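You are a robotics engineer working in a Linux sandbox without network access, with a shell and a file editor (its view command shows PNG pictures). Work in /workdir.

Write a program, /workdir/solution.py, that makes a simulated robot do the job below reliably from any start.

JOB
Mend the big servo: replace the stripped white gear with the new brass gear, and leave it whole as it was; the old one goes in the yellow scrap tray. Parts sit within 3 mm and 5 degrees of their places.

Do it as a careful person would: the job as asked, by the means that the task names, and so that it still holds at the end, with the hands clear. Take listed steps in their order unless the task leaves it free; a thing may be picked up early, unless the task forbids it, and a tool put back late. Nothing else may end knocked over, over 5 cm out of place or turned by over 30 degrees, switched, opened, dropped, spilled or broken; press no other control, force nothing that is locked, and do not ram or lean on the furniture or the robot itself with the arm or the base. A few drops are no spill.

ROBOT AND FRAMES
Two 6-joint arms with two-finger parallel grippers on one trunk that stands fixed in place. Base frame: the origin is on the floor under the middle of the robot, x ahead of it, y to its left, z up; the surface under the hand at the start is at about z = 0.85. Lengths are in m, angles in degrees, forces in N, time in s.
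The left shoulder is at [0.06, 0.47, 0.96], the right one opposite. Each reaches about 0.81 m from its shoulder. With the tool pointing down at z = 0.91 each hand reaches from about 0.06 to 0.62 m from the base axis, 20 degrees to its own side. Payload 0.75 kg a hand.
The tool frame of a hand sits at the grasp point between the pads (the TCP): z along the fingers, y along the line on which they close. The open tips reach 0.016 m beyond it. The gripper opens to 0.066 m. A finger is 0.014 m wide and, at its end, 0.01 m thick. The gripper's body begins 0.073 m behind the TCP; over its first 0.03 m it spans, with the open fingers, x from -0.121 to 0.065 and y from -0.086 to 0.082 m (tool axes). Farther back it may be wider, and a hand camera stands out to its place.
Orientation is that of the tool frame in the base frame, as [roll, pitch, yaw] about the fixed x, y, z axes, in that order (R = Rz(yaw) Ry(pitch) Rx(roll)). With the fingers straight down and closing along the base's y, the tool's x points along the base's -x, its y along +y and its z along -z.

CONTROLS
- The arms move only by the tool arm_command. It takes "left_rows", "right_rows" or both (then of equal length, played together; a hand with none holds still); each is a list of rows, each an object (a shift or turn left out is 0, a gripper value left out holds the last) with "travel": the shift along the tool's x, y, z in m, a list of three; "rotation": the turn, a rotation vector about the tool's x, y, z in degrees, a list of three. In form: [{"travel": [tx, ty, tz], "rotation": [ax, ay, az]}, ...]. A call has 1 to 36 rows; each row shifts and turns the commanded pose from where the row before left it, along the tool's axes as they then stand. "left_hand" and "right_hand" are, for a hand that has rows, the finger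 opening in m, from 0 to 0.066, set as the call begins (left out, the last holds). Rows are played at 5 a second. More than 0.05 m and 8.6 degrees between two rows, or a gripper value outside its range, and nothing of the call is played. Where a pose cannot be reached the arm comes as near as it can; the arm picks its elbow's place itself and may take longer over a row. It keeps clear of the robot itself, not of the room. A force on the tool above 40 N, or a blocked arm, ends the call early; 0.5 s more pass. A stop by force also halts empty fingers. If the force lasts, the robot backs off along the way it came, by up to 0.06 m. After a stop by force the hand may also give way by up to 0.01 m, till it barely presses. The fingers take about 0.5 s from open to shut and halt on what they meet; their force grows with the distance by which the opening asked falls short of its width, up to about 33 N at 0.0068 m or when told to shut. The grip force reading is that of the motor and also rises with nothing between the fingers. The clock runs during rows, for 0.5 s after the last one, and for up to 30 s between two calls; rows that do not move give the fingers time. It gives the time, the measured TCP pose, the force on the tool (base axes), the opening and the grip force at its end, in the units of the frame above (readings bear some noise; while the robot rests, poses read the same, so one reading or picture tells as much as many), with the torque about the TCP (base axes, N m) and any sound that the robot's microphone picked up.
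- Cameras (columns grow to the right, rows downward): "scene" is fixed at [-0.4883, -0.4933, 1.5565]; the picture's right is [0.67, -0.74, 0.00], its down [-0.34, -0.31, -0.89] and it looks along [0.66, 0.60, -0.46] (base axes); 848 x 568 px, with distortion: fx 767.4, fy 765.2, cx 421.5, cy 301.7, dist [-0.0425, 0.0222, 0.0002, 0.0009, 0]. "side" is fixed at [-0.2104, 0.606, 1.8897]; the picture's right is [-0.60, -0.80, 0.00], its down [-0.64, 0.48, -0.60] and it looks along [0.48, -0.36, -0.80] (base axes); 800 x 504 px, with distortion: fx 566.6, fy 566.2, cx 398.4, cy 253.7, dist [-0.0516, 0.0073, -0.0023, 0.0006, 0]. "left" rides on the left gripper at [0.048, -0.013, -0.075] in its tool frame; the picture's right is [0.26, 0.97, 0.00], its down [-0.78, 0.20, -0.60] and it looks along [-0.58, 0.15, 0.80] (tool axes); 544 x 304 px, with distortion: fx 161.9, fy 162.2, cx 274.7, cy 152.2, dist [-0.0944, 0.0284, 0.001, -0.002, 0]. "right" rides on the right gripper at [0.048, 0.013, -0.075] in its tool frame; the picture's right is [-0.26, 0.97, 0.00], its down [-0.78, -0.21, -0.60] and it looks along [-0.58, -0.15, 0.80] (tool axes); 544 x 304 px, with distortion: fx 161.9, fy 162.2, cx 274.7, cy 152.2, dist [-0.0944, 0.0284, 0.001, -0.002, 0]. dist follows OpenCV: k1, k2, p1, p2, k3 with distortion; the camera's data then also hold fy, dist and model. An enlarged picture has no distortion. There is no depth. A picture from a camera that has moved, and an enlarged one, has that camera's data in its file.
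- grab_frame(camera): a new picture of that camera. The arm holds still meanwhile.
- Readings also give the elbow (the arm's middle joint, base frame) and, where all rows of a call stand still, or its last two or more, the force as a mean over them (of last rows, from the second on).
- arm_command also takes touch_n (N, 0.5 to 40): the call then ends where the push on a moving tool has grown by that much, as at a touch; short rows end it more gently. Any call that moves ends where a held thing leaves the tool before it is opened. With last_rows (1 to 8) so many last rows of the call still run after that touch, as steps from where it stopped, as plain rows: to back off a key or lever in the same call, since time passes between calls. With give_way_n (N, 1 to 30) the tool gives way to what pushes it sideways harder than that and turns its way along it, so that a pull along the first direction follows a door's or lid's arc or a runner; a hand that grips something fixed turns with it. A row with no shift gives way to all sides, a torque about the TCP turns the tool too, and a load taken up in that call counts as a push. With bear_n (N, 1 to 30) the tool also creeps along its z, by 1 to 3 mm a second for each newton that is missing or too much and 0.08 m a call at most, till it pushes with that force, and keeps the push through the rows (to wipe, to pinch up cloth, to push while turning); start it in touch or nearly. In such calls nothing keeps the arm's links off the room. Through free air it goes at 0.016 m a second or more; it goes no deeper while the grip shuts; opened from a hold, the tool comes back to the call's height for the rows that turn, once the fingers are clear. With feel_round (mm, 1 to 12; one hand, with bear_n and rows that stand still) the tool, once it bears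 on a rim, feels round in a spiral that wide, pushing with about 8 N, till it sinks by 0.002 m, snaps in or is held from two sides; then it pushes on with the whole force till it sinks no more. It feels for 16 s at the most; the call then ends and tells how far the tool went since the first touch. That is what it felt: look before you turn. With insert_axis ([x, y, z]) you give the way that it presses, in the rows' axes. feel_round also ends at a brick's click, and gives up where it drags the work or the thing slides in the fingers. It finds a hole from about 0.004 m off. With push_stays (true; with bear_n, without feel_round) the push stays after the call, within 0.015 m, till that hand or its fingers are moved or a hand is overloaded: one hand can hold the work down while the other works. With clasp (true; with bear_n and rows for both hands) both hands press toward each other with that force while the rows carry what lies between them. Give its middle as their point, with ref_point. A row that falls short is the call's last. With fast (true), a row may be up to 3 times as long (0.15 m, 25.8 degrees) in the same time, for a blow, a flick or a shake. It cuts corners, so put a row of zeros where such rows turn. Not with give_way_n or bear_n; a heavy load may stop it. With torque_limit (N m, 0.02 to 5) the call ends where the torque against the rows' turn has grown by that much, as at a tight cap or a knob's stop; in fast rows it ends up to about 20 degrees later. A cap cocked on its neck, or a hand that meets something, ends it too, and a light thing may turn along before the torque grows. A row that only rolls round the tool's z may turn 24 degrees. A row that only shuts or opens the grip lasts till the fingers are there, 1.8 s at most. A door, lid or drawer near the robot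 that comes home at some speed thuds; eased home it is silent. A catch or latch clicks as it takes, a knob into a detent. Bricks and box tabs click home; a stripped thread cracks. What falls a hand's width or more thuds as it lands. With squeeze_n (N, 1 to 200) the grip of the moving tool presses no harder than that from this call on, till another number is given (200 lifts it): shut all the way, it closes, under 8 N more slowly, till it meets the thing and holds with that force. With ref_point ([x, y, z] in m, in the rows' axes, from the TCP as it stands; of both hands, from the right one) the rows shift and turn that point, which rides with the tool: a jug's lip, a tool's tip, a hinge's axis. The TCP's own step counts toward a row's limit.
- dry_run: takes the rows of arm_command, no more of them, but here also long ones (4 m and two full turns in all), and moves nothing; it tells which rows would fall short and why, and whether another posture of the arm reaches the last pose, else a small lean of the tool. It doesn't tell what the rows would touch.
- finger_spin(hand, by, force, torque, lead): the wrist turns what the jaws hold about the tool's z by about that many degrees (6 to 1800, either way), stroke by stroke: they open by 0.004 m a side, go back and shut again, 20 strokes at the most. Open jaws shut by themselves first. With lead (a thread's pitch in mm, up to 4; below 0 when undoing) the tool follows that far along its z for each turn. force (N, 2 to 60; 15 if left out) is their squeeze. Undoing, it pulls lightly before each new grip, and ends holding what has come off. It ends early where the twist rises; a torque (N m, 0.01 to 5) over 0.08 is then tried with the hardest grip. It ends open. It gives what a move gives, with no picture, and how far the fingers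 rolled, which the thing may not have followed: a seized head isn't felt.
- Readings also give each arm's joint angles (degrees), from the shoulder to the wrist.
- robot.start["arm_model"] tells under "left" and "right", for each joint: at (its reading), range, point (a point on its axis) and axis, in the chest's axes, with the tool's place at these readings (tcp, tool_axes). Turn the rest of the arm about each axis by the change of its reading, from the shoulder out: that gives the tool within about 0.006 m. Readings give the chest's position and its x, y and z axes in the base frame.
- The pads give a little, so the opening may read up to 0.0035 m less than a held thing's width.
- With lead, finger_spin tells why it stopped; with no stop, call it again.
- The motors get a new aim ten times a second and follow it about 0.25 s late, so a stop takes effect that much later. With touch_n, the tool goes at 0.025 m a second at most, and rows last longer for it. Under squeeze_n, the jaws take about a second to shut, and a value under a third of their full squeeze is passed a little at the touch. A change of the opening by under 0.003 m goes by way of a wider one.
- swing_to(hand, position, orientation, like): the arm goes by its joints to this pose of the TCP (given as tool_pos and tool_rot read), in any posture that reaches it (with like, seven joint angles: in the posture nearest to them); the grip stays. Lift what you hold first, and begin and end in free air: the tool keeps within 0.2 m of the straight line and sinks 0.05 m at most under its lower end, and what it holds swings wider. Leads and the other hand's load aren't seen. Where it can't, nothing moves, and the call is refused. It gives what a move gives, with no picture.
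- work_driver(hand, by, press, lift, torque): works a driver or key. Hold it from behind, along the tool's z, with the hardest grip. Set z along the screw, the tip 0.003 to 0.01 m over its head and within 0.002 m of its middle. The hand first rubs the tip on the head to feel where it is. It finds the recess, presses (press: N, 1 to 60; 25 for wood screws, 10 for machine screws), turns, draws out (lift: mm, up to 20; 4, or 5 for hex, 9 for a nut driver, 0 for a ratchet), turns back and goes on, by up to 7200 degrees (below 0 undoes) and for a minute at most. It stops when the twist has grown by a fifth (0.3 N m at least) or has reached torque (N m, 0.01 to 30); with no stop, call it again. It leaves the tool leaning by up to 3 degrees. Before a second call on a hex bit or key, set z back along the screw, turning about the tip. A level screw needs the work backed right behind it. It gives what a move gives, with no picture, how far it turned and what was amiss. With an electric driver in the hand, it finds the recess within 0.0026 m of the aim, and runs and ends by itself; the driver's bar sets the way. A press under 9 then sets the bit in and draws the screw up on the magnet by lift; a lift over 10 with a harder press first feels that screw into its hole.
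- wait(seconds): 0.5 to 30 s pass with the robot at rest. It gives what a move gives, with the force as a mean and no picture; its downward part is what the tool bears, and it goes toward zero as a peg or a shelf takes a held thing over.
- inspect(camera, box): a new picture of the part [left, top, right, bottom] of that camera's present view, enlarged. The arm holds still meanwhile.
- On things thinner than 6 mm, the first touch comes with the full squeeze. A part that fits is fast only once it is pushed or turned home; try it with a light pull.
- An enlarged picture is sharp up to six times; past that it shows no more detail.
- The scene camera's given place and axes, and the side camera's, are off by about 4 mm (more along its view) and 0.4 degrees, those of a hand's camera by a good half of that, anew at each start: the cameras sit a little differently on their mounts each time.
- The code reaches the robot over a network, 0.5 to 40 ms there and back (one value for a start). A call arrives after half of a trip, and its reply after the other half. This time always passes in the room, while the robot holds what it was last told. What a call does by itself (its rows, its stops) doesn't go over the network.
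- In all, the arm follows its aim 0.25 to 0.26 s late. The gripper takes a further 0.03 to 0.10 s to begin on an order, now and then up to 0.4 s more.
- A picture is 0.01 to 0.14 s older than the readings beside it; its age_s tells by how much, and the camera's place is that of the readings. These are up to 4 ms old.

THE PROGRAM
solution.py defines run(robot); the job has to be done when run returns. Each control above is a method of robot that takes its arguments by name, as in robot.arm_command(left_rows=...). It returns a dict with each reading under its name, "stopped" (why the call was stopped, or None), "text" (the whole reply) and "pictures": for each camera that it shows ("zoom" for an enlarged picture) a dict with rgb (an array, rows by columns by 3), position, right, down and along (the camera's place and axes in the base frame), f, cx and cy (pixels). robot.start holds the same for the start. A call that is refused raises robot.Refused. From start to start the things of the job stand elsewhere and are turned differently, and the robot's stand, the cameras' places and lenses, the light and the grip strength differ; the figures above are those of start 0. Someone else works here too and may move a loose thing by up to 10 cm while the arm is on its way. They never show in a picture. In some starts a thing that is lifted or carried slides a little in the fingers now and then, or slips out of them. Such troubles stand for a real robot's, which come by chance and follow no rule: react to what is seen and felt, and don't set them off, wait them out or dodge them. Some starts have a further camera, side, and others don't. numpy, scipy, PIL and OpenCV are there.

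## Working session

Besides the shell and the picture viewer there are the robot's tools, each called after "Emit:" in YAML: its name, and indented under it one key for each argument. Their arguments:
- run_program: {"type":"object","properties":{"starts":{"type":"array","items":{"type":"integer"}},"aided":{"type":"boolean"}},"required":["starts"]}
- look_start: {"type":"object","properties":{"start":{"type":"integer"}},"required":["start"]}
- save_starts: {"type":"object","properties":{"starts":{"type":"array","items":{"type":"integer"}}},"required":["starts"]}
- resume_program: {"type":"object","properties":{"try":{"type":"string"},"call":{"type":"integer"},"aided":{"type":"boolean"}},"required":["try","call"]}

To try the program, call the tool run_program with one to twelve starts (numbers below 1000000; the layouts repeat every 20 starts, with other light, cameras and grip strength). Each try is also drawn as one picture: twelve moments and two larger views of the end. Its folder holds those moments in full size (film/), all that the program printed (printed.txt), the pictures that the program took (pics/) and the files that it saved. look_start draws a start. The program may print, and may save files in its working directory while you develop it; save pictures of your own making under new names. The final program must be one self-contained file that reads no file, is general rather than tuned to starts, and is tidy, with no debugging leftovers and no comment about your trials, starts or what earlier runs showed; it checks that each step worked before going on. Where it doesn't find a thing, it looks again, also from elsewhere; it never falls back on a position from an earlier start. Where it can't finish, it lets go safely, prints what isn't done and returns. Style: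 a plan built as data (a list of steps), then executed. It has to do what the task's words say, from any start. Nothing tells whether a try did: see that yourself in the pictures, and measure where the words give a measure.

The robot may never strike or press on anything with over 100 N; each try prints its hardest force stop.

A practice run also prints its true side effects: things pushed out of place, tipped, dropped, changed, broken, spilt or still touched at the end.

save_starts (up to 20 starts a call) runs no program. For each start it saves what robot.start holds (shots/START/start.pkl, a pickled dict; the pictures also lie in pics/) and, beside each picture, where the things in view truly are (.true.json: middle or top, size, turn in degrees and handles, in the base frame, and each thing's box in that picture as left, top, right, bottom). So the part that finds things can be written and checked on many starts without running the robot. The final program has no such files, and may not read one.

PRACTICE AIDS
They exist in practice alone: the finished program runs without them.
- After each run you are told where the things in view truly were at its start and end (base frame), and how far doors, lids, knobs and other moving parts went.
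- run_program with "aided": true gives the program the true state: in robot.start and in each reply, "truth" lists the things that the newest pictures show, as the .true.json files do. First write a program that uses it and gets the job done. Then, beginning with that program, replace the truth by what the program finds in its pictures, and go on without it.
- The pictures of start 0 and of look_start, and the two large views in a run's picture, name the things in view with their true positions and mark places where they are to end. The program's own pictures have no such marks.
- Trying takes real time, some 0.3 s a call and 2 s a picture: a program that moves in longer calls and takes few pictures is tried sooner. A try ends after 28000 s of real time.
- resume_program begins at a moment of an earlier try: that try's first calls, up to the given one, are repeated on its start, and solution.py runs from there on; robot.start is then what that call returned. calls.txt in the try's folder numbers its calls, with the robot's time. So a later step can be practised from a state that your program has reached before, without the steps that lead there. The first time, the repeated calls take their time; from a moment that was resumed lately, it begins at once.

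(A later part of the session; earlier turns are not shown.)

View /workdir/v/a.png

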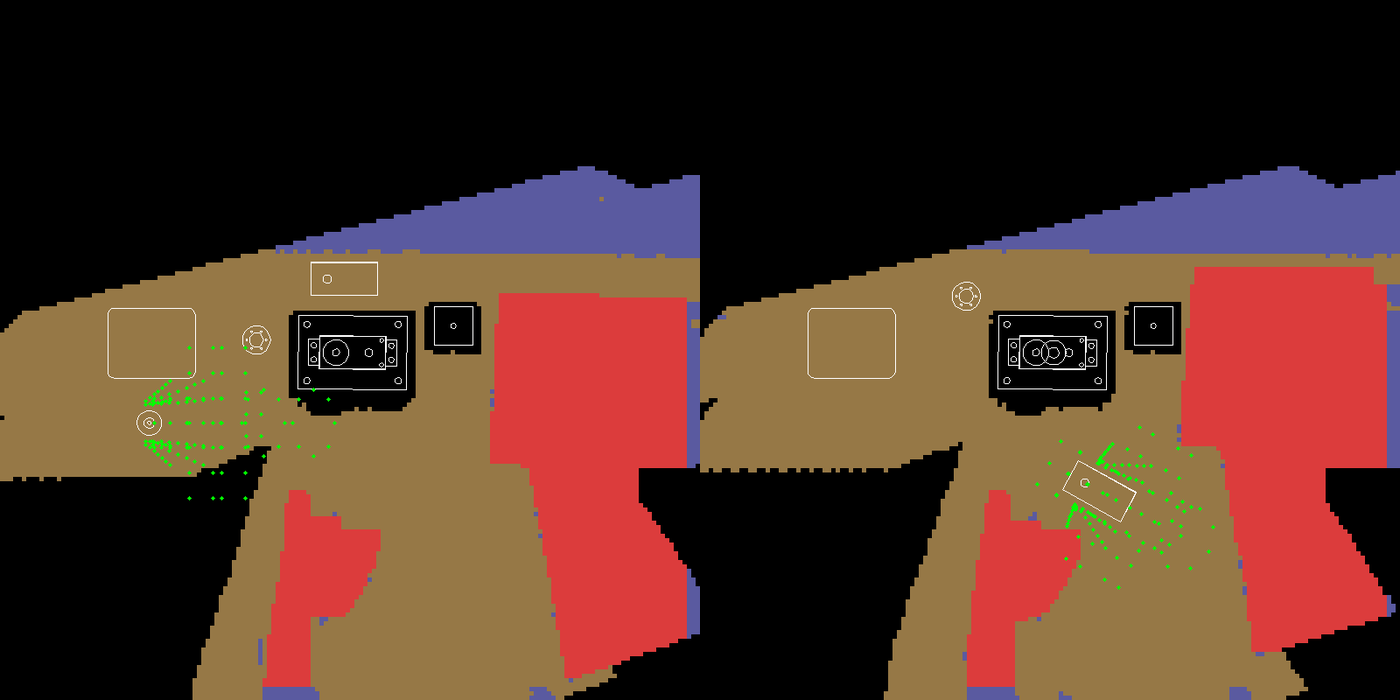

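```bash
cd /workdir && wc -l src/*.py && ls
```

```text
   94 src/a_geom.py
  105 src/b_model.py
   43 src/b_parts.py
  279 src/c_vision.py
  120 src/d_arm.py
   87 src/e_hand.py
   44 src/f_bench.py
   71 src/g_things.py
  162 src/h_scene.py
  128 src/i_choice.py
  279 src/j_job.py
 1412 total
an.py
build.sh
cal1.py
cal2.py
cal3.py
cal4.py
cal5.py
cs.py
cv1.py
dev0.py
devtools.py
ed.py
fs.py
hv.py
kin.py
misses.py
mont.py
off.py
pics
plot.py
runs
sec.sh
shots
slides.py
solution.py
src
src_023
src_old
start0
t.py
t_trial.py
tr.sh
v
vis.py
```

```bash
cd /workdir && cat src/a_geom.py src/b_model.py src/b_parts.py
```

```text
from itertools import product

import cv2
import numpy as np
from scipy.ndimage import binary_closing, binary_opening, distance_transform_edt, gaussian_filter1d, map_coordinates
from scipy.spatial import ConvexHull
from scipy.spatial.transform import Rotation

MM = 0.001
UP = np.array([0.0, 0.0, 1.0])


class Trouble(Exception):
    """Something did not work out."""


# ---------------------------------------------------------------- poses

def pose(position=(0, 0, 0), rotation=None):
    T = np.eye(4)
    T[:3, 3] = position
    if rotation is not None:
        T[:3, :3] = rotation
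    return T


def turn(axis, degrees):
    return Rotation.from_euler(axis, degrees, degrees=True).as_matrix()


def from_rotvec(v):
    return Rotation.from_rotvec(v).as_matrix()


def to_rotvec(R):
    return Rotation.from_matrix(R).as_rotvec()


def apply(T, points):
    return np.asarray(points) @ T[:3, :3].T + T[:3, 3]


def carried(poses, points):
    """The points as each of the poses places them."""
    return np.einsum('gij,pj->gpi', poses[:, :3, :3], points) + poses[:, None, :3, 3]


def inverse(T):
    return pose(-T[:3, :3].T @ T[:3, 3], T[:3, :3].T)


def shifted(T, by):
    return pose(T[:3, 3] + by, T[:3, :3])


def toward(heading):
    return turn('z', heading)[:, 0]


def yaw_of(T):
    return np.degrees(np.arctan2(T[1, 0] - T[0, 1], T[0, 0] + T[1, 1]))


def tilt_of(T):
    return np.degrees(np.arccos(np.clip(T[2, 2], -1, 1)))


def wrapped(angle, period=360.0):
    return (angle + period / 2) % period - period / 2


def length(v):
    return float(np.linalg.norm(v))


def between(A, B, share):
    return pose(A[:3, 3] + share * (B[:3, 3] - A[:3, 3]),
                from_rotvec(share * to_rotvec(B[:3, :3] @ A[:3, :3].T)) @ A[:3, :3])


def apart(A, B):
    """Distance in m and in degrees."""
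    return length(B[:3, 3] - A[:3, 3]), np.degrees(length(to_rotvec(B[:3, :3] @ A[:3, :3].T)))


def lack(values, wanted, unit):
    """A cost that grows with the square of what the values fall short by."""
    return (np.maximum(wanted - values, 0) / unit) ** 2


def millimetres(*values):
    return np.array(values, float) * MM


# ---------------------------------------------------------------- the things, measured in mm

class Shape:
    """Convex pieces of one tone. With no tone it only hides others; a flat marking hides nothing."""

    def __init__(self, name, pieces, tone=None, weight=1.0, seen_where=None):
        self.name, self.pieces, self.tone, self.weight, self.seen_where = name, pieces, tone, weight, seen_where
        corners = np.concatenate(pieces)
        self.solid = np.ptp(corners[:, 2]) > 0
        if self.solid:
            self.faces = np.unique(ConvexHull(corners).equations.round(7), axis=0)

    def placed(self, T):
        return [apply(T, piece) for piece in self.pieces]

    def moved(self, T):
        seen_where = self.seen_where and (lambda points: self.seen_where(apply(inverse(T), points)))
        return Shape(self.name, self.placed(T), self.tone, self.weight, seen_where)

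    def blends_with(self, other):
        """Whether this shape's edge is lost where the other lies behind it."""
        if self.solid and other.solid and self.tone == other.tone:
            return True
        return other.name in {'blue': ('finger',), 'brass': ('tray', 'small wheel', 'pinion')}.get(self.tone, ())

    def gap(self, T, points):
        """How far the points lie outside this shape, when it stands at T."""
        return (apply(inverse(T), points) @ self.faces[:, :3].T + self.faces[:, 3]).max(-1)

    def hides(self, T, eye, points):
        """Which of the points lie clearly behind this shape, when it stands at T."""
        if not self.solid:
            return np.zeros(len(points), bool)
        eye, points = apply(inverse(T), eye), apply(inverse(T), points)
        distance = np.linalg.norm(points - eye, axis=1)
        rate = (points - eye) @ self.faces[:, :3].T / distance[:, None]
        crossing = -(self.faces[:, :3] @ eye + self.faces[:, 3]) / np.where(abs(rate) > 1e-9, rate, 1e-9)
        enters = np.where(rate < -1e-9, crossing, 0).max(1)
        leaves = np.where(rate >= -1e-9, crossing, np.inf).min(1)
        return (enters < leaves) & (enters < distance - 3 * MM)


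def prism(outline, *levels):
    return np.array([[x, y, z] for z in levels for x, y in outline], float) * MM


def box(half_x, y0, y1, *levels):
    return prism([(-half_x, y0), (half_x, y0), (half_x, y1), (-half_x, y1)], *levels)


def disc(x, y, radius, *levels, corners=24):
    angles = np.arange(corners) * 2 * np.pi / corners
    return prism(np.stack([x + radius * np.cos(angles), y + radius * np.sin(angles)], 1), *levels)


def toothed(count, root, tip, root_half, tip_half, *levels):
    tooth = np.array([(root_half, root - 0.2), (tip_half, tip), (-tip_half, tip), (-root_half, root - 0.2)])
    return [disc(0, 0, root, *levels, corners=2 * count)] + [
        prism(tooth @ turn('z', 360 * k / count)[:2, :2].T, *levels) for k in range(count)]


def lattice(xs, ys, zs):
    return np.array(list(product(xs, ys, zs)), float) * MM


def standing(shapes, T):
    return [(shape, T) for shape in shapes]


def corners_of(shapes, T=np.eye(4)):
    return np.concatenate([piece for shape in shapes for piece in shape.placed(T)])


def pieces_of(pairs):
    return [piece for shape, T in pairs for piece in shape.placed(T)]


def finger(side, opening):
    """In the grip frame: the tool's axes, set midway between the edges of the two fingertips."""
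    corners = [(-5.15, 0, 0), (5.15, 0, 0), (5.15, 0.5, 0),
               (-19.8, 4, -41), (12.8, 4, -41), (12.8, 20, -41), (-19.8, 20, -41)]
    return (np.array(corners) * MM + [0, opening / 2, 0]) * [1, side, 1]


def fingers(opening):
    return [Shape('finger', [finger(side, opening)], 'dark', seen_where=lambda p: p[:, 2] > -28 * MM)
            for side in (1, -1)]


def finger_roots(opening):
    root = prism([(-24, 4), (15, 4), (15, 46), (-24, 46)], -38, -62) + [0, opening / 2, 0]
    return [Shape('finger', [root * [1, side, 1]]) for side in (1, -1)]


def hand_skin(opening):
    """Points all over the fingers, their rail, the camera, the motor and the wrist."""
    tip, knuckle = lattice((-6, 6), (0, 4), (0,)), lattice((-37, 22), (5, 27), (-62,))
    one = np.concatenate([tip + share * (knuckle - tip) for share in np.linspace(0, 1, 7)]) + [0, opening / 2, 0]
    return np.concatenate([one, one * [1, -1, 1],
                           lattice((-30, 28), (-86, -57, -28, 0, 28, 57, 86), (-85, -120)),
                           lattice((65,), (-35, -10, 15), (-90, -112)),
                           lattice((-70, -100, -128), (-28, 0, 28), (-115, -165)),
                           disc(0, 0, 38, -170, -245, corners=8)])


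# The servo's frame has its origin amid the top of the blue case, with the output shaft toward -y.
# A loose part's frame has its origin amid its underside.

BENCH = -50 * MM
SHAFT = (0, -19)
PIN = (0, 1.1)
SIDES = (1, -1)

MOUNT = ([Shape('block', [box(15, 38 * end, 50.1 * end, -20.5, -44)], 'pale',
                seen_where=lambda points: abs(points[:, 1]) > 39 * MM) for end in SIDES]
         + [Shape('screw', [disc(8.06 * side, 44.33 * end, 3.04, -20)], 'dark') for side in SIDES for end in SIDES]
         + [Shape('screw', [disc(32.3 * side, 52.3 * end, 3.47, -44)], 'grey') for side in SIDES for end in SIDES]
         + [Shape('case', [box(19, -38, 38, -0.1, -44)]),
            Shape('plate', [box(42, -62, 62, -44, -50)]),
            Shape('pin plate', [lattice((-53, -9), (93, 137), (-44, -50))]),
            Shape('spare pin', [disc(-31, 115, 3, -30, -44, corners=8)])])
WORKS = ([Shape('top', [box(18.6, -37.6, 37.6, 0)], 'blue'),
          Shape('pinion', [disc(0, 18.5, 4.3, 8, 16)]),
          Shape('output gear', [disc(*SHAFT, 14.7, 0.5, 7.5)])]
         + [Shape('dowel', [disc(14 * side, 33.1, 2.1, 0, 4.2)], 'not blue', 0.5) for side in SIDES])
OUTPUT_SHAFT = [Shape('shaft', [disc(*SHAFT, 4, 7.5, 34)])]

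COVER = [Shape('cover', [box(19, -38, 38, 0, 24)], 'dark', 0.4),
         Shape('lid', [box(18.93, -38, 38, 24)], 'blue'),
         Shape('hole', [disc(0, -19.15, 4.6, 24.05)], 'not blue')]
HORN = ([Shape('horn', [np.concatenate([disc(0, 0, 16, 7.8, 15.3, corners=48), disc(0, 0, 15.3, 16, corners=48)])],
               'red'),
         Shape('hub', [disc(0, 0, 8, 0, 8)])]
        + [Shape('hole', [disc(11.05 * np.sin(a), 11.05 * np.cos(a), 0.97, 16.01, corners=12)], 'dark')
           for a in np.arange(6) * np.pi / 3])
TRAY = [Shape('tray', [np.concatenate([disc(32 * side, 42 * end, radius, level, corners=16) for side in SIDES
                                       for end in SIDES for radius, level in ((6.5, 0), (8, 25))])], 'yellow')]
TRAY_FLOOR = 4 * MM
TRAY_WALLS = ([Shape('wall', [lattice((37 * side, 40 * side), (-50, 50), (0, 25))]) for side in SIDES]
              + [Shape('wall', [box(40, 47 * end, 50 * end, 0, 25)]) for end in SIDES])


def gear(tone):
    return [Shape('wheel', toothed(30, 12.49, 13.93, 0.88, 0.39, 7.96, 16), tone),
            Shape('bore', [disc(0, 0, 1.88, 16)], 'dark'),
            Shape('small wheel', [disc(0, 0, 6, 0, 8)])]
```

```bash
cd /workdir && cat src/c_vision.py src/d_arm.py src/e_hand.py
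```

```text
# ---------------------------------------------------------------- pictures

def tone_map(rgb, tone):
    """A picture in which things of that tone are brighter than what lies round them."""
    r, g, b = rgb[..., 0], rgb[..., 1], rgb[..., 2]
    if tone == 'dark':
        return -(r + g + b) / 3
    if tone == 'blue':
        return b - r
    if tone == 'not blue':
        return r - b
    if tone == 'red':
        return r - g
    if tone == 'white':
        return 2 * np.minimum(r, b) - r
    if tone == 'grey':
        return 100 * (b + 15) / (r + 25)
    if tone == 'pale':
        return b - 0.6 * r
    if tone == 'yellow':
        share = cv2.GaussianBlur((g - b) / (g + b + 20), (0, 0), 0.8)
        return 200 * np.clip(share / np.percentile(share, 99.5), 0.36, 0.6)
    return 0.8 * g - 1.2 * b


def colour_mask(rgb, colour):
    """The pixels of that colour, judged against the wood that fills most of a wide picture."""
    smooth = cv2.GaussianBlur(rgb, (0, 0), 0.7) + 4
    warm = smooth[(smooth[..., 0] > 1.15 * smooth[..., 2]) & (smooth[..., 0] > smooth[..., 1])]
    r, g, b = np.moveaxis(smooth / np.median(warm if len(warm) else smooth[0], axis=0), -1, 0)
    return {'wood': (r > 0.8 * b) & (r > 0.35),
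            'red': (r > 1.6 * g) & (r > 1.3 * b),
            'yellow': (g > 1.28 * b) & (g > 0.85 * r),
            'white': (r < 0.83 * b) & (b > 0.8),
            'black': (r < 0.83 * b) & (r < 0.5)}[colour]


class View:
    """One picture without distortion, and where its camera stood."""

    def __init__(self, picture, place=None):
        self.f, self.centre = picture['f'], np.array([picture['cx'], picture['cy']])
        rgb = picture['rgb']
        if 'dist' in picture:
            given = np.array([[self.f, 0, self.centre[0]], [0, picture['fy'], self.centre[1]], [0, 0, 1]])
            square = np.array([[self.f, 0, self.centre[0]], [0, self.f, self.centre[1]], [0, 0, 1]])
            rgb = cv2.undistort(np.ascontiguousarray(rgb), given, np.array(picture['dist'], float), None, square)
        self.rgb = rgb.astype(np.float32)
        self.size = np.array(rgb.shape[1::-1])
        self.place = camera_place(picture) if place is None else place
        self.tones = {}

    def tone(self, name):
        if name not in self.tones:
            self.tones[name] = tone_map(self.rgb, name)
        return self.tones[name]

    def project(self, points):
        local = apply(inverse(self.place), points)
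        return self.centre + self.f * local[..., :2] / np.maximum(local[..., 2:], 0.004)

    def depth(self, point):
        return float((point - self.place[:3, 3]) @ self.place[:3, 2])

    def shows(self, pixels, margin=0):
        return np.all((pixels >= margin) & (pixels <= self.size - 1 - margin), axis=-1)

    def on_level(self, pixels, z):
        """Where the rays through these pixels meet the level z."""
        flat = (np.asarray(pixels, float) - self.centre) / self.f
        rays = np.concatenate([flat, np.ones_like(flat[..., :1])], -1) @ self.place[:3, :3].T
        return self.place[:3, 3] + rays * (z - self.place[2, 3]) / np.minimum(rays[..., 2:], -1e-3)

    def mask(self, pieces, grow=0):
        """The pixels that these convex pieces (corners in the room) cover."""
        canvas = np.zeros(self.size[::-1], np.uint8)
        for piece in pieces:
            hull = cv2.convexHull(np.clip(self.project(piece), -4000, 4000).astype(np.float32))
            cv2.fillConvexPoly(canvas, np.round(hull * 16).astype(np.int32), 1, shift=4)
        if grow:
            canvas = cv2.dilate(canvas, cv2.getStructuringElement(cv2.MORPH_ELLIPSE, (2 * grow + 1,) * 2))
        return canvas.astype(bool)

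    def patches(self, mask, level, smallest, largest):
        """The places on that level of the mask's patches of a fitting size."""
        _, _, stats, middles = cv2.connectedComponentsWithStats(mask.astype(np.uint8))
        return [point for point, (_, _, width, height, area) in zip(self.on_level(middles[1:], level), stats[1:])
                for pixel in [self.depth(point) / self.f]
                if smallest < np.sqrt(area) * pixel and max(width, height) * pixel < largest]

    def pick(self, image, pixels):
        index = np.clip(np.round(pixels).astype(int), 0, self.size - 1)
        return image[index[..., 1], index[..., 0]]


def camera_place(picture):
    axes = np.array([picture['right'], picture['down'], picture['along']]).T
    return pose(picture['position'], Rotation.from_matrix(axes).as_matrix())


class Camera:
    """A camera that stands fixed in the room."""

    def __init__(self, robot, name):
        self.robot, self.name, self.lens = robot, name, robot.start['pictures'][name]
        self.place = camera_place(self.lens)

    def look(self, points=None, zoom=6.0):
        """A new picture that holds these points, enlarged as far as they allow."""
        size = np.array(self.lens['rgb'].shape[1::-1], float)
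        low, high = np.zeros(2), size
        if points is not None:
            local = apply(inverse(self.place), np.reshape(points, (-1, 3)))
            flat = np.clip(local[:, :2] / np.maximum(local[:, 2:], 0.01), -1.8, 1.8)
            square = np.minimum((flat ** 2).sum(1, keepdims=True), 3.0)
            k1, k2 = self.lens.get('dist', [0, 0])[:2]
            pixels = self.lens['f'] * flat * (1 + k1 * square + k2 * square ** 2) + [self.lens['cx'], self.lens['cy']]
            low, high = np.clip(pixels.min(0) - 6, 0, size), np.clip(pixels.max(0) + 6, 0, size)
            half = np.maximum(high - low, size / zoom) / 2
            middle = np.clip((low + high) / 2, half, size - half)
            low, high = middle - half, middle + half
        reply = self.robot.inspect(camera=self.name, box=[int(round(v)) for v in (*low, *high)])
        return View(reply['pictures']['zoom'], self.place)


# ---------------------------------------------------------------- fitting a model's outline to pictures

class Outline:
    """The points of one shape's silhouette that a view can show; others are (shape, pose) pairs round it."""

    def __init__(self, view, shape, T, others, spacing):
        ends = []
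        for piece in shape.pieces:
            pixels = view.project(apply(T, piece)).astype(np.float32)
            hull = cv2.convexHull(pixels, clockwise=False, returnPoints=False)[:, 0]
            ends.append(np.stack([piece[hull], piece[np.roll(hull, -1)]], 1))
        ends = np.concatenate(ends)
        pixels = view.project(apply(T, ends))
        along = pixels[:, 1] - pixels[:, 0]
        spans = np.linalg.norm(along, axis=1) + 1e-9
        total = np.concatenate([[0], np.cumsum(spans)])
        marks = np.arange(spacing / 2, total[-1], min(spacing, total[-1] / 12))
        edge = np.searchsorted(total, marks) - 1
        share = ((marks - total[edge]) / spans[edge])[:, None]
        points = ends[edge, 0] + share * (ends[edge, 1] - ends[edge, 0])
        normals = np.stack([along[edge, 1], -along[edge, 0]], 1) / spans[edge, None]
        pixels = view.project(apply(T, points))
        keep = view.shows(pixels, 4)
        alike = pieces_of([(other, place) for other, place in others if shape.blends_with(other)])
        if alike or len(shape.pieces) > 1:
            keep &= ~view.pick(view.mask(alike + shape.placed(T)), pixels + 2.5 * normals)
        across = normals @ view.place[:3, :2].T * 1.2 * MM
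        probes = apply(T, points) + np.array([across, -across])
        for other, place in others:
            keep &= ~other.hides(place, view.place[:3, 3], probes.reshape(-1, 3)).reshape(2, -1).any(0)
        if shape.seen_where is not None:
            keep &= shape.seen_where(points)
        self.view, self.shape = view, shape
        self.points, self.normals, self.pixels = points[keep], normals[keep], pixels[keep]

    def slopes(self, offsets, blur):
        """How steeply the shape's tone falls outward, at these offsets along each normal."""
        sideways = self.normals[:, ::-1] * [1, -1]
        grid = (self.pixels[:, None, None] + offsets[None, :, None, None] * self.normals[:, None, None]
                + np.array([-1.0, 0.0, 1.0])[None, None, :, None] * sideways[:, None, None])
        values = map_coordinates(self.view.tone(self.shape.tone), [grid[..., 1], grid[..., 0]],
                                 order=1, mode='nearest').mean(-1)
        step = offsets[1] - offsets[0]
        return -gaussian_filter1d(values, blur / step, axis=1, order=1, mode='nearest') / step

    def search(self, reach):
        """Finds the edge near each point; sets its pixel and how far it is trusted."""
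        offsets = np.arange(-reach - 3, reach + 3.01, 0.5)
        slopes = self.slopes(offsets, 0.8 + reach / 15)
        peaks = np.zeros_like(slopes)
        middle = slopes[:, 1:-1]
        peaks[:, 1:-1] = middle * ((middle >= slopes[:, :-2]) & (middle > slopes[:, 2:]))
        nearness = np.exp(-0.5 * (offsets / reach) ** 2) * (abs(offsets) <= reach)
        best = np.clip(np.argmax(peaks * nearness, axis=1), 1, len(offsets) - 2)
        rows = np.arange(len(best))
        before, top, after = slopes[rows, best - 1], slopes[rows, best], slopes[rows, best + 1]
        fraction = np.clip(0.5 * (before - after) / np.minimum(before - 2 * top + after, -1e-6), -0.5, 0.5)
        self.found = self.pixels + (offsets[best] + 0.5 * fraction)[:, None] * self.normals
        strength = (peaks * (nearness > 0))[rows, best]
        self.trust = np.clip((strength - 0.8) / 2.5, 0, 1)


def outlines(views, shapes, T, others, spacing=3.0):
    """The visible silhouettes of a model at pose T."""
    lines = [Outline(view, shape, T, [(s, T) for s in shapes if s is not shape] + list(others), spacing)
             for view in views for shape in shapes if shape.tone]
    return [line for line in lines if len(line.points)]


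def slide(view, shapes, T, others, reach):
    """Moves T across the view, by up to reach pixels, to where its outline meets the most edges."""
    steps = np.arange(-reach, reach + 1, max(1.0, reach / 25))
    shifts = np.stack(np.meshgrid(steps, steps), -1).reshape(-1, 2)
    votes = np.zeros(len(shifts))
    free = ~view.mask([piece for shape, place in others if shape.name == 'finger' for piece in shape.placed(place)], 3)
    for outline in outlines([view], shapes, T, [], spacing=5.0):
        smooth = cv2.GaussianBlur(view.tone(outline.shape.tone), (0, 0), 1.0 + reach / 25)
        slope = np.stack(np.gradient(smooth)[::-1], -1) * free[..., None]
        slope /= np.linalg.norm(slope, axis=-1, keepdims=True) + 2.0
        pixels = outline.pixels[:, None] + shifts[None]
        fall = -np.einsum('psk,pk->ps', view.pick(slope, pixels), outline.normals) * view.shows(pixels)
        votes += outline.shape.weight * (np.maximum(fall, 0) ** 2).sum(0)
    best = shifts[np.argmax(votes * (1 - 0.1 * (shifts ** 2).sum(1) / reach ** 2))]
    return shifted(T, view.place[:3, :2] @ best * view.depth(T[:3, 3]) / view.f)


class Fit:
    """A model's pose, and the share of its visible outline that lies on edges of the pictures."""

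    def __init__(self, T, support=0.0, count=0, error=9.0, shares=None):
        self.T, self.support, self.count, self.error, self.shares = T, support, count, error, shares or {}

    def score(self):
        return self.support * self.count

    def good(self, support=0.6, count=25):
        return self.support >= support and self.count >= count


def fit(views, shapes, T, others=(), reaches=(8, 5, 3, 2), shift_sd=0.01, turn_sd=(5, 5, 5), prior=None):
    """Refines T so that the model's outline lies on the pictures' edges; it is held loosely to the prior."""
    prior = T if prior is None else prior
    stiffness = 1 / np.concatenate([np.broadcast_to(shift_sd, 3), np.radians(turn_sd)]) ** 2
    for reach in reaches:
        lines = outlines(views, shapes, T, others)
        if not lines:
            return Fit(T)
        for line in lines:
            line.search(reach)
        trust = np.concatenate([line.trust * line.shape.weight for line in lines])
        for step in range(5):
            gaps, rows = [], []
            for line in lines:
                points, view = apply(T, line.points), line.view
                pixels = view.project(points)
                gaps.append(np.sum((line.found - pixels) * line.normals, 1))
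                pull = np.concatenate([view.f * line.normals,
                                       -np.sum((pixels - view.centre) * line.normals, 1)[:, None]], 1)
                pull = pull @ view.place[:3, :3].T / ((points - view.place[:3, 3]) @ view.place[:3, 2])[:, None]
                rows.append(np.concatenate([pull, np.cross(points - T[:3, 3], pull)], 1))
            gap, J = np.concatenate(gaps), np.concatenate(rows)
            weight = trust / (1 + (gap / (reach * (0.5 if step < 2 else 0.25))) ** 2) ** 2
            drift = np.concatenate([T[:3, 3] - prior[:3, 3], to_rotvec(T[:3, :3] @ prior[:3, :3].T)])
            change = np.linalg.solve(J.T @ (J * weight[:, None]) + np.diag(stiffness),
                                     J.T @ (weight * gap) - stiffness * drift)
            T = pose(T[:3, 3] + change[:3], from_rotvec(change[3:]) @ T[:3, :3])
    hits = [(abs(g) < 1.2) & (line.trust > 0.2) for g, line in zip(gaps, lines)]
    shares = {}
    for line, hit in zip(lines, hits):
        shares.setdefault(line.shape.name, []).extend(hit)
    weights = np.concatenate([np.full(len(hit), line.shape.weight) for line, hit in zip(lines, hits)])
    hit = np.concatenate(hits)
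    error = float(np.sqrt(np.mean(gap[hit] ** 2))) if hit.any() else 9.0
    return Fit(T, float(np.average(hit, weights=weights)), int(hit.sum()), error,
               {name: float(np.mean(values)) for name, values in shares.items()})


def locate(view, shapes, T, others, within, turn_sd=(5, 5, 5), enough=0.9):
    """Fits a model that may stand up to within from T, from several first guesses if need be."""
    reach = max(int(within * view.f / view.depth(T[:3, 3])), 4)
    spread = np.ptp(np.clip(view.project(corners_of(shapes, T)), 0, view.size), axis=0).max()
    reaches = [wide for wide in (28, 20, 14) if wide < 0.7 * reach * spread / view.f] + [10, 7, 5, 3, 2]
    leans = [np.zeros(3), *(0.7 * np.diag(turn_sd)), *(-0.7 * np.diag(turn_sd))]
    best = Fit(T)
    for lean in leans:
        guess = slide(view, shapes, pose(T[:3, 3], from_rotvec(np.radians(lean)) @ T[:3, :3]), others, reach)
        found = fit([view], shapes, guess, others, reaches, within, turn_sd, prior=T)
        if found.score() > best.score():
            best = found
        if best.good(enough):
            break
    return best


# ---------------------------------------------------------------- moving an arm

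class Linkage:
    """The six joints of one arm."""

    JOINTS = [0, 1, 3, 4, 5, 6]

    def __init__(self, model, chest):
        self.zero = np.radians(np.array(model['at'])[self.JOINTS])
        self.limits = np.radians(np.array(model['range'])[self.JOINTS])
        self.points = apply(chest, np.array(model['point'])[self.JOINTS])
        axes = np.array(model['axis'])[self.JOINTS] @ chest[:3, :3].T
        self.axes = axes / np.linalg.norm(axes, axis=1, keepdims=True)
        self.tool = chest @ pose(model['tcp'], Rotation.from_matrix(np.array(model['tool_axes']).T).as_matrix())

    def forward(self, angles):
        """The tool's pose, and how it changes with each joint."""
        T, axes, points = np.eye(4), [], []
        turns = from_rotvec(self.axes * (angles - self.zero)[:, None])
        for axis, point, R in zip(self.axes, self.points, turns):
            axes.append(T[:3, :3] @ axis)
            points.append(apply(T, point))
            T = T @ pose(point - R @ point, R)
        T = T @ self.tool
        return T, np.vstack([np.cross(axes, T[:3, 3] - np.array(points)).T, np.array(axes).T])

    def solve(self, T, angles):
        """The joint angles, near the given ones, that bring the tool to T or closest to it."""
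        for _ in range(30):
            now, J = self.forward(angles)
            error = np.concatenate([T[:3, 3] - now[:3, 3], to_rotvec(T[:3, :3] @ now[:3, :3].T)])
            if abs(error).max() < 1e-6:
                break
            step = np.linalg.solve(J.T @ J + 1e-5 * np.eye(6), J.T @ error)
            angles = angles + step * min(1.0, 0.3 / (abs(step).max() + 1e-12))
            angles = np.clip(angles, self.limits[:, 0], self.limits[:, 1])
        return angles


class Arm:
    """Moves one arm to poses as its motors read them.

    A joint only turns once its aim leads it by some slack, so that is added in the direction of travel.
    The sag that is left is learnt from where each move ends.
    """

    SLACK = np.radians([0.1, 0.7, 0.4, 0.12, 0.25, 0.15])
    STIFFNESS = 320
    NOTICED = np.radians([0.04, 0.1, 0.15, 0.1, 0.15, 0.2])

    def __init__(self, robot, side):
        self.robot, self.side, self.heard = robot, side, []
        start = robot.start
        self.linkage = Linkage(start['arm_model'][side], pose(start['chest position'], np.array(start['chest axes']).T))
        self.shoulder = self.linkage.points[1]
        self.note(start)
        self.aim = self.tool
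        self.sag, self.ways = np.zeros(6), np.zeros(6)

    def note(self, reply):
        self.reply = reply
        self.heard += [line for line in reply['text'].split('\n') if line.startswith('heard')]
        rotation = Rotation.from_euler('xyz', reply[self.side + '_tool_rot'], degrees=True).as_matrix()
        self.tool = pose(reply[self.side + '_tool_pos'], rotation)
        self.opening = reply[self.side + '_gripper_width']
        read = np.radians(np.array(reply[self.side + '_joint angles'])[Linkage.JOINTS])
        self.angles = self.linkage.solve(self.tool, read)
        return reply

    def play(self, aims, **options):
        """Takes the aim through these poses."""
        rows = []
        for aim in aims:
            distance, angle = apart(self.aim, aim)
            count = int(max(distance / 0.045, angle / 8)) + 1
            for target in [between(self.aim, aim, (k + 1) / count) for k in range(count)]:
                step = inverse(self.aim) @ target
                rows.append({'travel': step[:3, 3].round(7).tolist(),
                             'rotation': np.degrees(to_rotvec(step[:3, :3])).round(5).tolist()})
                self.aim = target
        for first in range(0, len(rows), 36):
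            reply = self.note(self.robot.arm_command(**{self.side + '_rows': rows[first:first + 36]}, **options))
            if reply['stopped']:
                self.aim = self.tool
                raise Trouble(f'the {self.side} arm stopped: {reply["stopped"]}')

    def follow(self, poses, learn=0.6, **options):
        """Takes the tool through these poses."""
        aims, angles = [], self.angles
        for T in poses:
            before, angles = angles, self.linkage.solve(T, angles)
            share = np.clip(abs(angles - before) * len(poses) / self.NOTICED - 0.5, 0, 1)
            self.ways += share * (np.sign(angles - before) - self.ways)
            aims.append(self.linkage.forward(angles + self.sag + self.SLACK * self.ways)[0])
        self.play(aims + aims[-1:], **options)
        self.sag += learn * np.clip(angles - self.angles, -0.03, 0.03)

    def push(self, sag):
        """Roughly the force that comes of the change from that sag, if the tool has not given way to it."""
        shift = length(self.linkage.forward(self.angles)[1][:3] @ (self.sag - sag))
        return self.STIFFNESS * shift / max(length(self.tool[:3, 3] - self.shoulder), 0.35) ** 2

    def bearing(self, T):
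        out = T[..., :2, 3] - self.shoulder[:2]
        return np.degrees(np.arctan2(out[..., 1], out[..., 0]))

    def roll(self, T):
        """Roughly the last joint's angle with the tool at T."""
        return wrapped(np.degrees(np.arctan2(-T[..., 0, 1], T[..., 1, 1])) - self.bearing(T))

    def course(self, A, B, step=0.02):
        """Poses along the straight way from A to B; the wrist rolls round the side on which it has no stop."""
        spin = self.roll(B) - self.roll(A) + wrapped(self.bearing(B) - self.bearing(A))
        unspun = pose(B[:3, 3], turn('z', -spin) @ B[:3, :3])
        distance, angle = apart(A, unspun)
        count = int(max(distance / step, np.hypot(angle, spin) / 6)) + 1
        poses = [between(A, unspun, (k + 1) / count) for k in range(count)]
        return [pose(T[:3, 3], turn('z', spin * (k + 1) / count) @ T[:3, :3]) for k, T in enumerate(poses)]


# ---------------------------------------------------------------- the working hand

TIPS = pose(millimetres(3, -1.3, 16))
WRIST = millimetres(0, 0, -216)
WIDE_OPEN = 0.066
EMPTY = 5 * MM


def grip_rotation(heading, lean):
    """Fingers down, the camera's side toward the heading, and the wrist leaning that way (or back, below 0)."""
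    return turn('z', heading) @ turn('y', lean) @ np.diag([1.0, -1.0, -1.0])


class Hand:
    """The left hand, moved by its grip frame. What its camera sees corrects what the motors read."""

    def __init__(self, robot):
        self.arm, self.camera = Arm(robot, 'left'), Camera(robot, 'left')
        self.mount = inverse(self.arm.tool) @ self.camera.place
        self.tips, self.offset, self.twist = TIPS, np.zeros(3), np.eye(3)

    @property
    def pose(self):
        T = self.arm.tool @ self.tips
        return pose(T[:3, 3] + self.offset, self.twist @ T[:3, :3])

    @property
    def eye(self):
        return self.pose @ inverse(self.tips) @ self.mount

    def as_read(self, G):
        return pose(G[:3, 3] - self.offset, self.twist.T @ G[:3, :3]) @ inverse(self.tips)

    def correct(self, seen, true):
        """Takes up the error by which a fixed thing was seen off its place."""
        G, T = true @ inverse(seen) @ self.pose, self.arm.tool @ self.tips
        self.offset, self.twist = G[:3, 3] - T[:3, 3], G[:3, :3] @ T[:3, :3].T

    def shapes(self, eye=None):
        """The fingers as they stand now, or as they stood when the camera was there."""
        G = self.pose if eye is None else eye @ inverse(self.mount) @ self.tips
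        return standing(fingers(self.arm.opening) + finger_roots(self.arm.opening), G)

    def look(self, points=None, zoom=6.0):
        self.camera.place = self.eye
        return self.camera.look(points, zoom)

    def look_at_fingers(self):
        return self.look(corners_of(fingers(WIDE_OPEN), self.pose), 2)

    def calibrate(self, views):
        """Measures where the open fingertips lie before the camera, against the brightest of several backgrounds."""
        view = views[-1]
        view.rgb = np.max([other.rgb for other in views], 0)
        found = locate(view, fingers(self.arm.opening), self.pose, [], 8 * MM, (0.1, 0.1, 0.1), 0.8)
        if not found.good(0.6):
            raise Trouble('the fingertips were not made out')
        self.tips = self.tips @ inverse(self.pose) @ found.T

    def stretch(self, grips):
        """How hard it is for the arm to hold each of these poses; 0 is at ease."""
        wrists = grips[:, :3, :3] @ WRIST + grips[:, :3, 3] - self.offset
        return (lack(0.57 - np.linalg.norm(wrists - self.arm.shoulder, axis=1), 0, 3 * MM)
                + lack(155 - abs(self.arm.roll(grips)), 0, 1))

    def follow(self, grips, **options):
        self.arm.follow([self.as_read(G) for G in grips], **options)

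    def move(self, G, step=0.02, **options):
        self.follow(self.arm.course(self.pose, G, step), **options)

    def reach(self, G, within, tries=4):
        """Moves, and corrects until the hand is there; height may be off three times as far."""
        sag = self.arm.sag.copy()
        for _ in range(tries):
            miss = G[:3, 3] - self.pose[:3, 3]
            if length(miss[:2]) < within and abs(miss[2]) < 3 * within and apart(G, self.pose)[1] < 1:
                return
            self.move(G)
            if self.arm.push(sag) > 20:
                self.arm.sag = sag
                raise Trouble('something is in the way of the hand')

    def open_to(self, opening, rows=3):
        self.arm.play([self.arm.aim] * rows, left_hand=min(opening, WIDE_OPEN))
```

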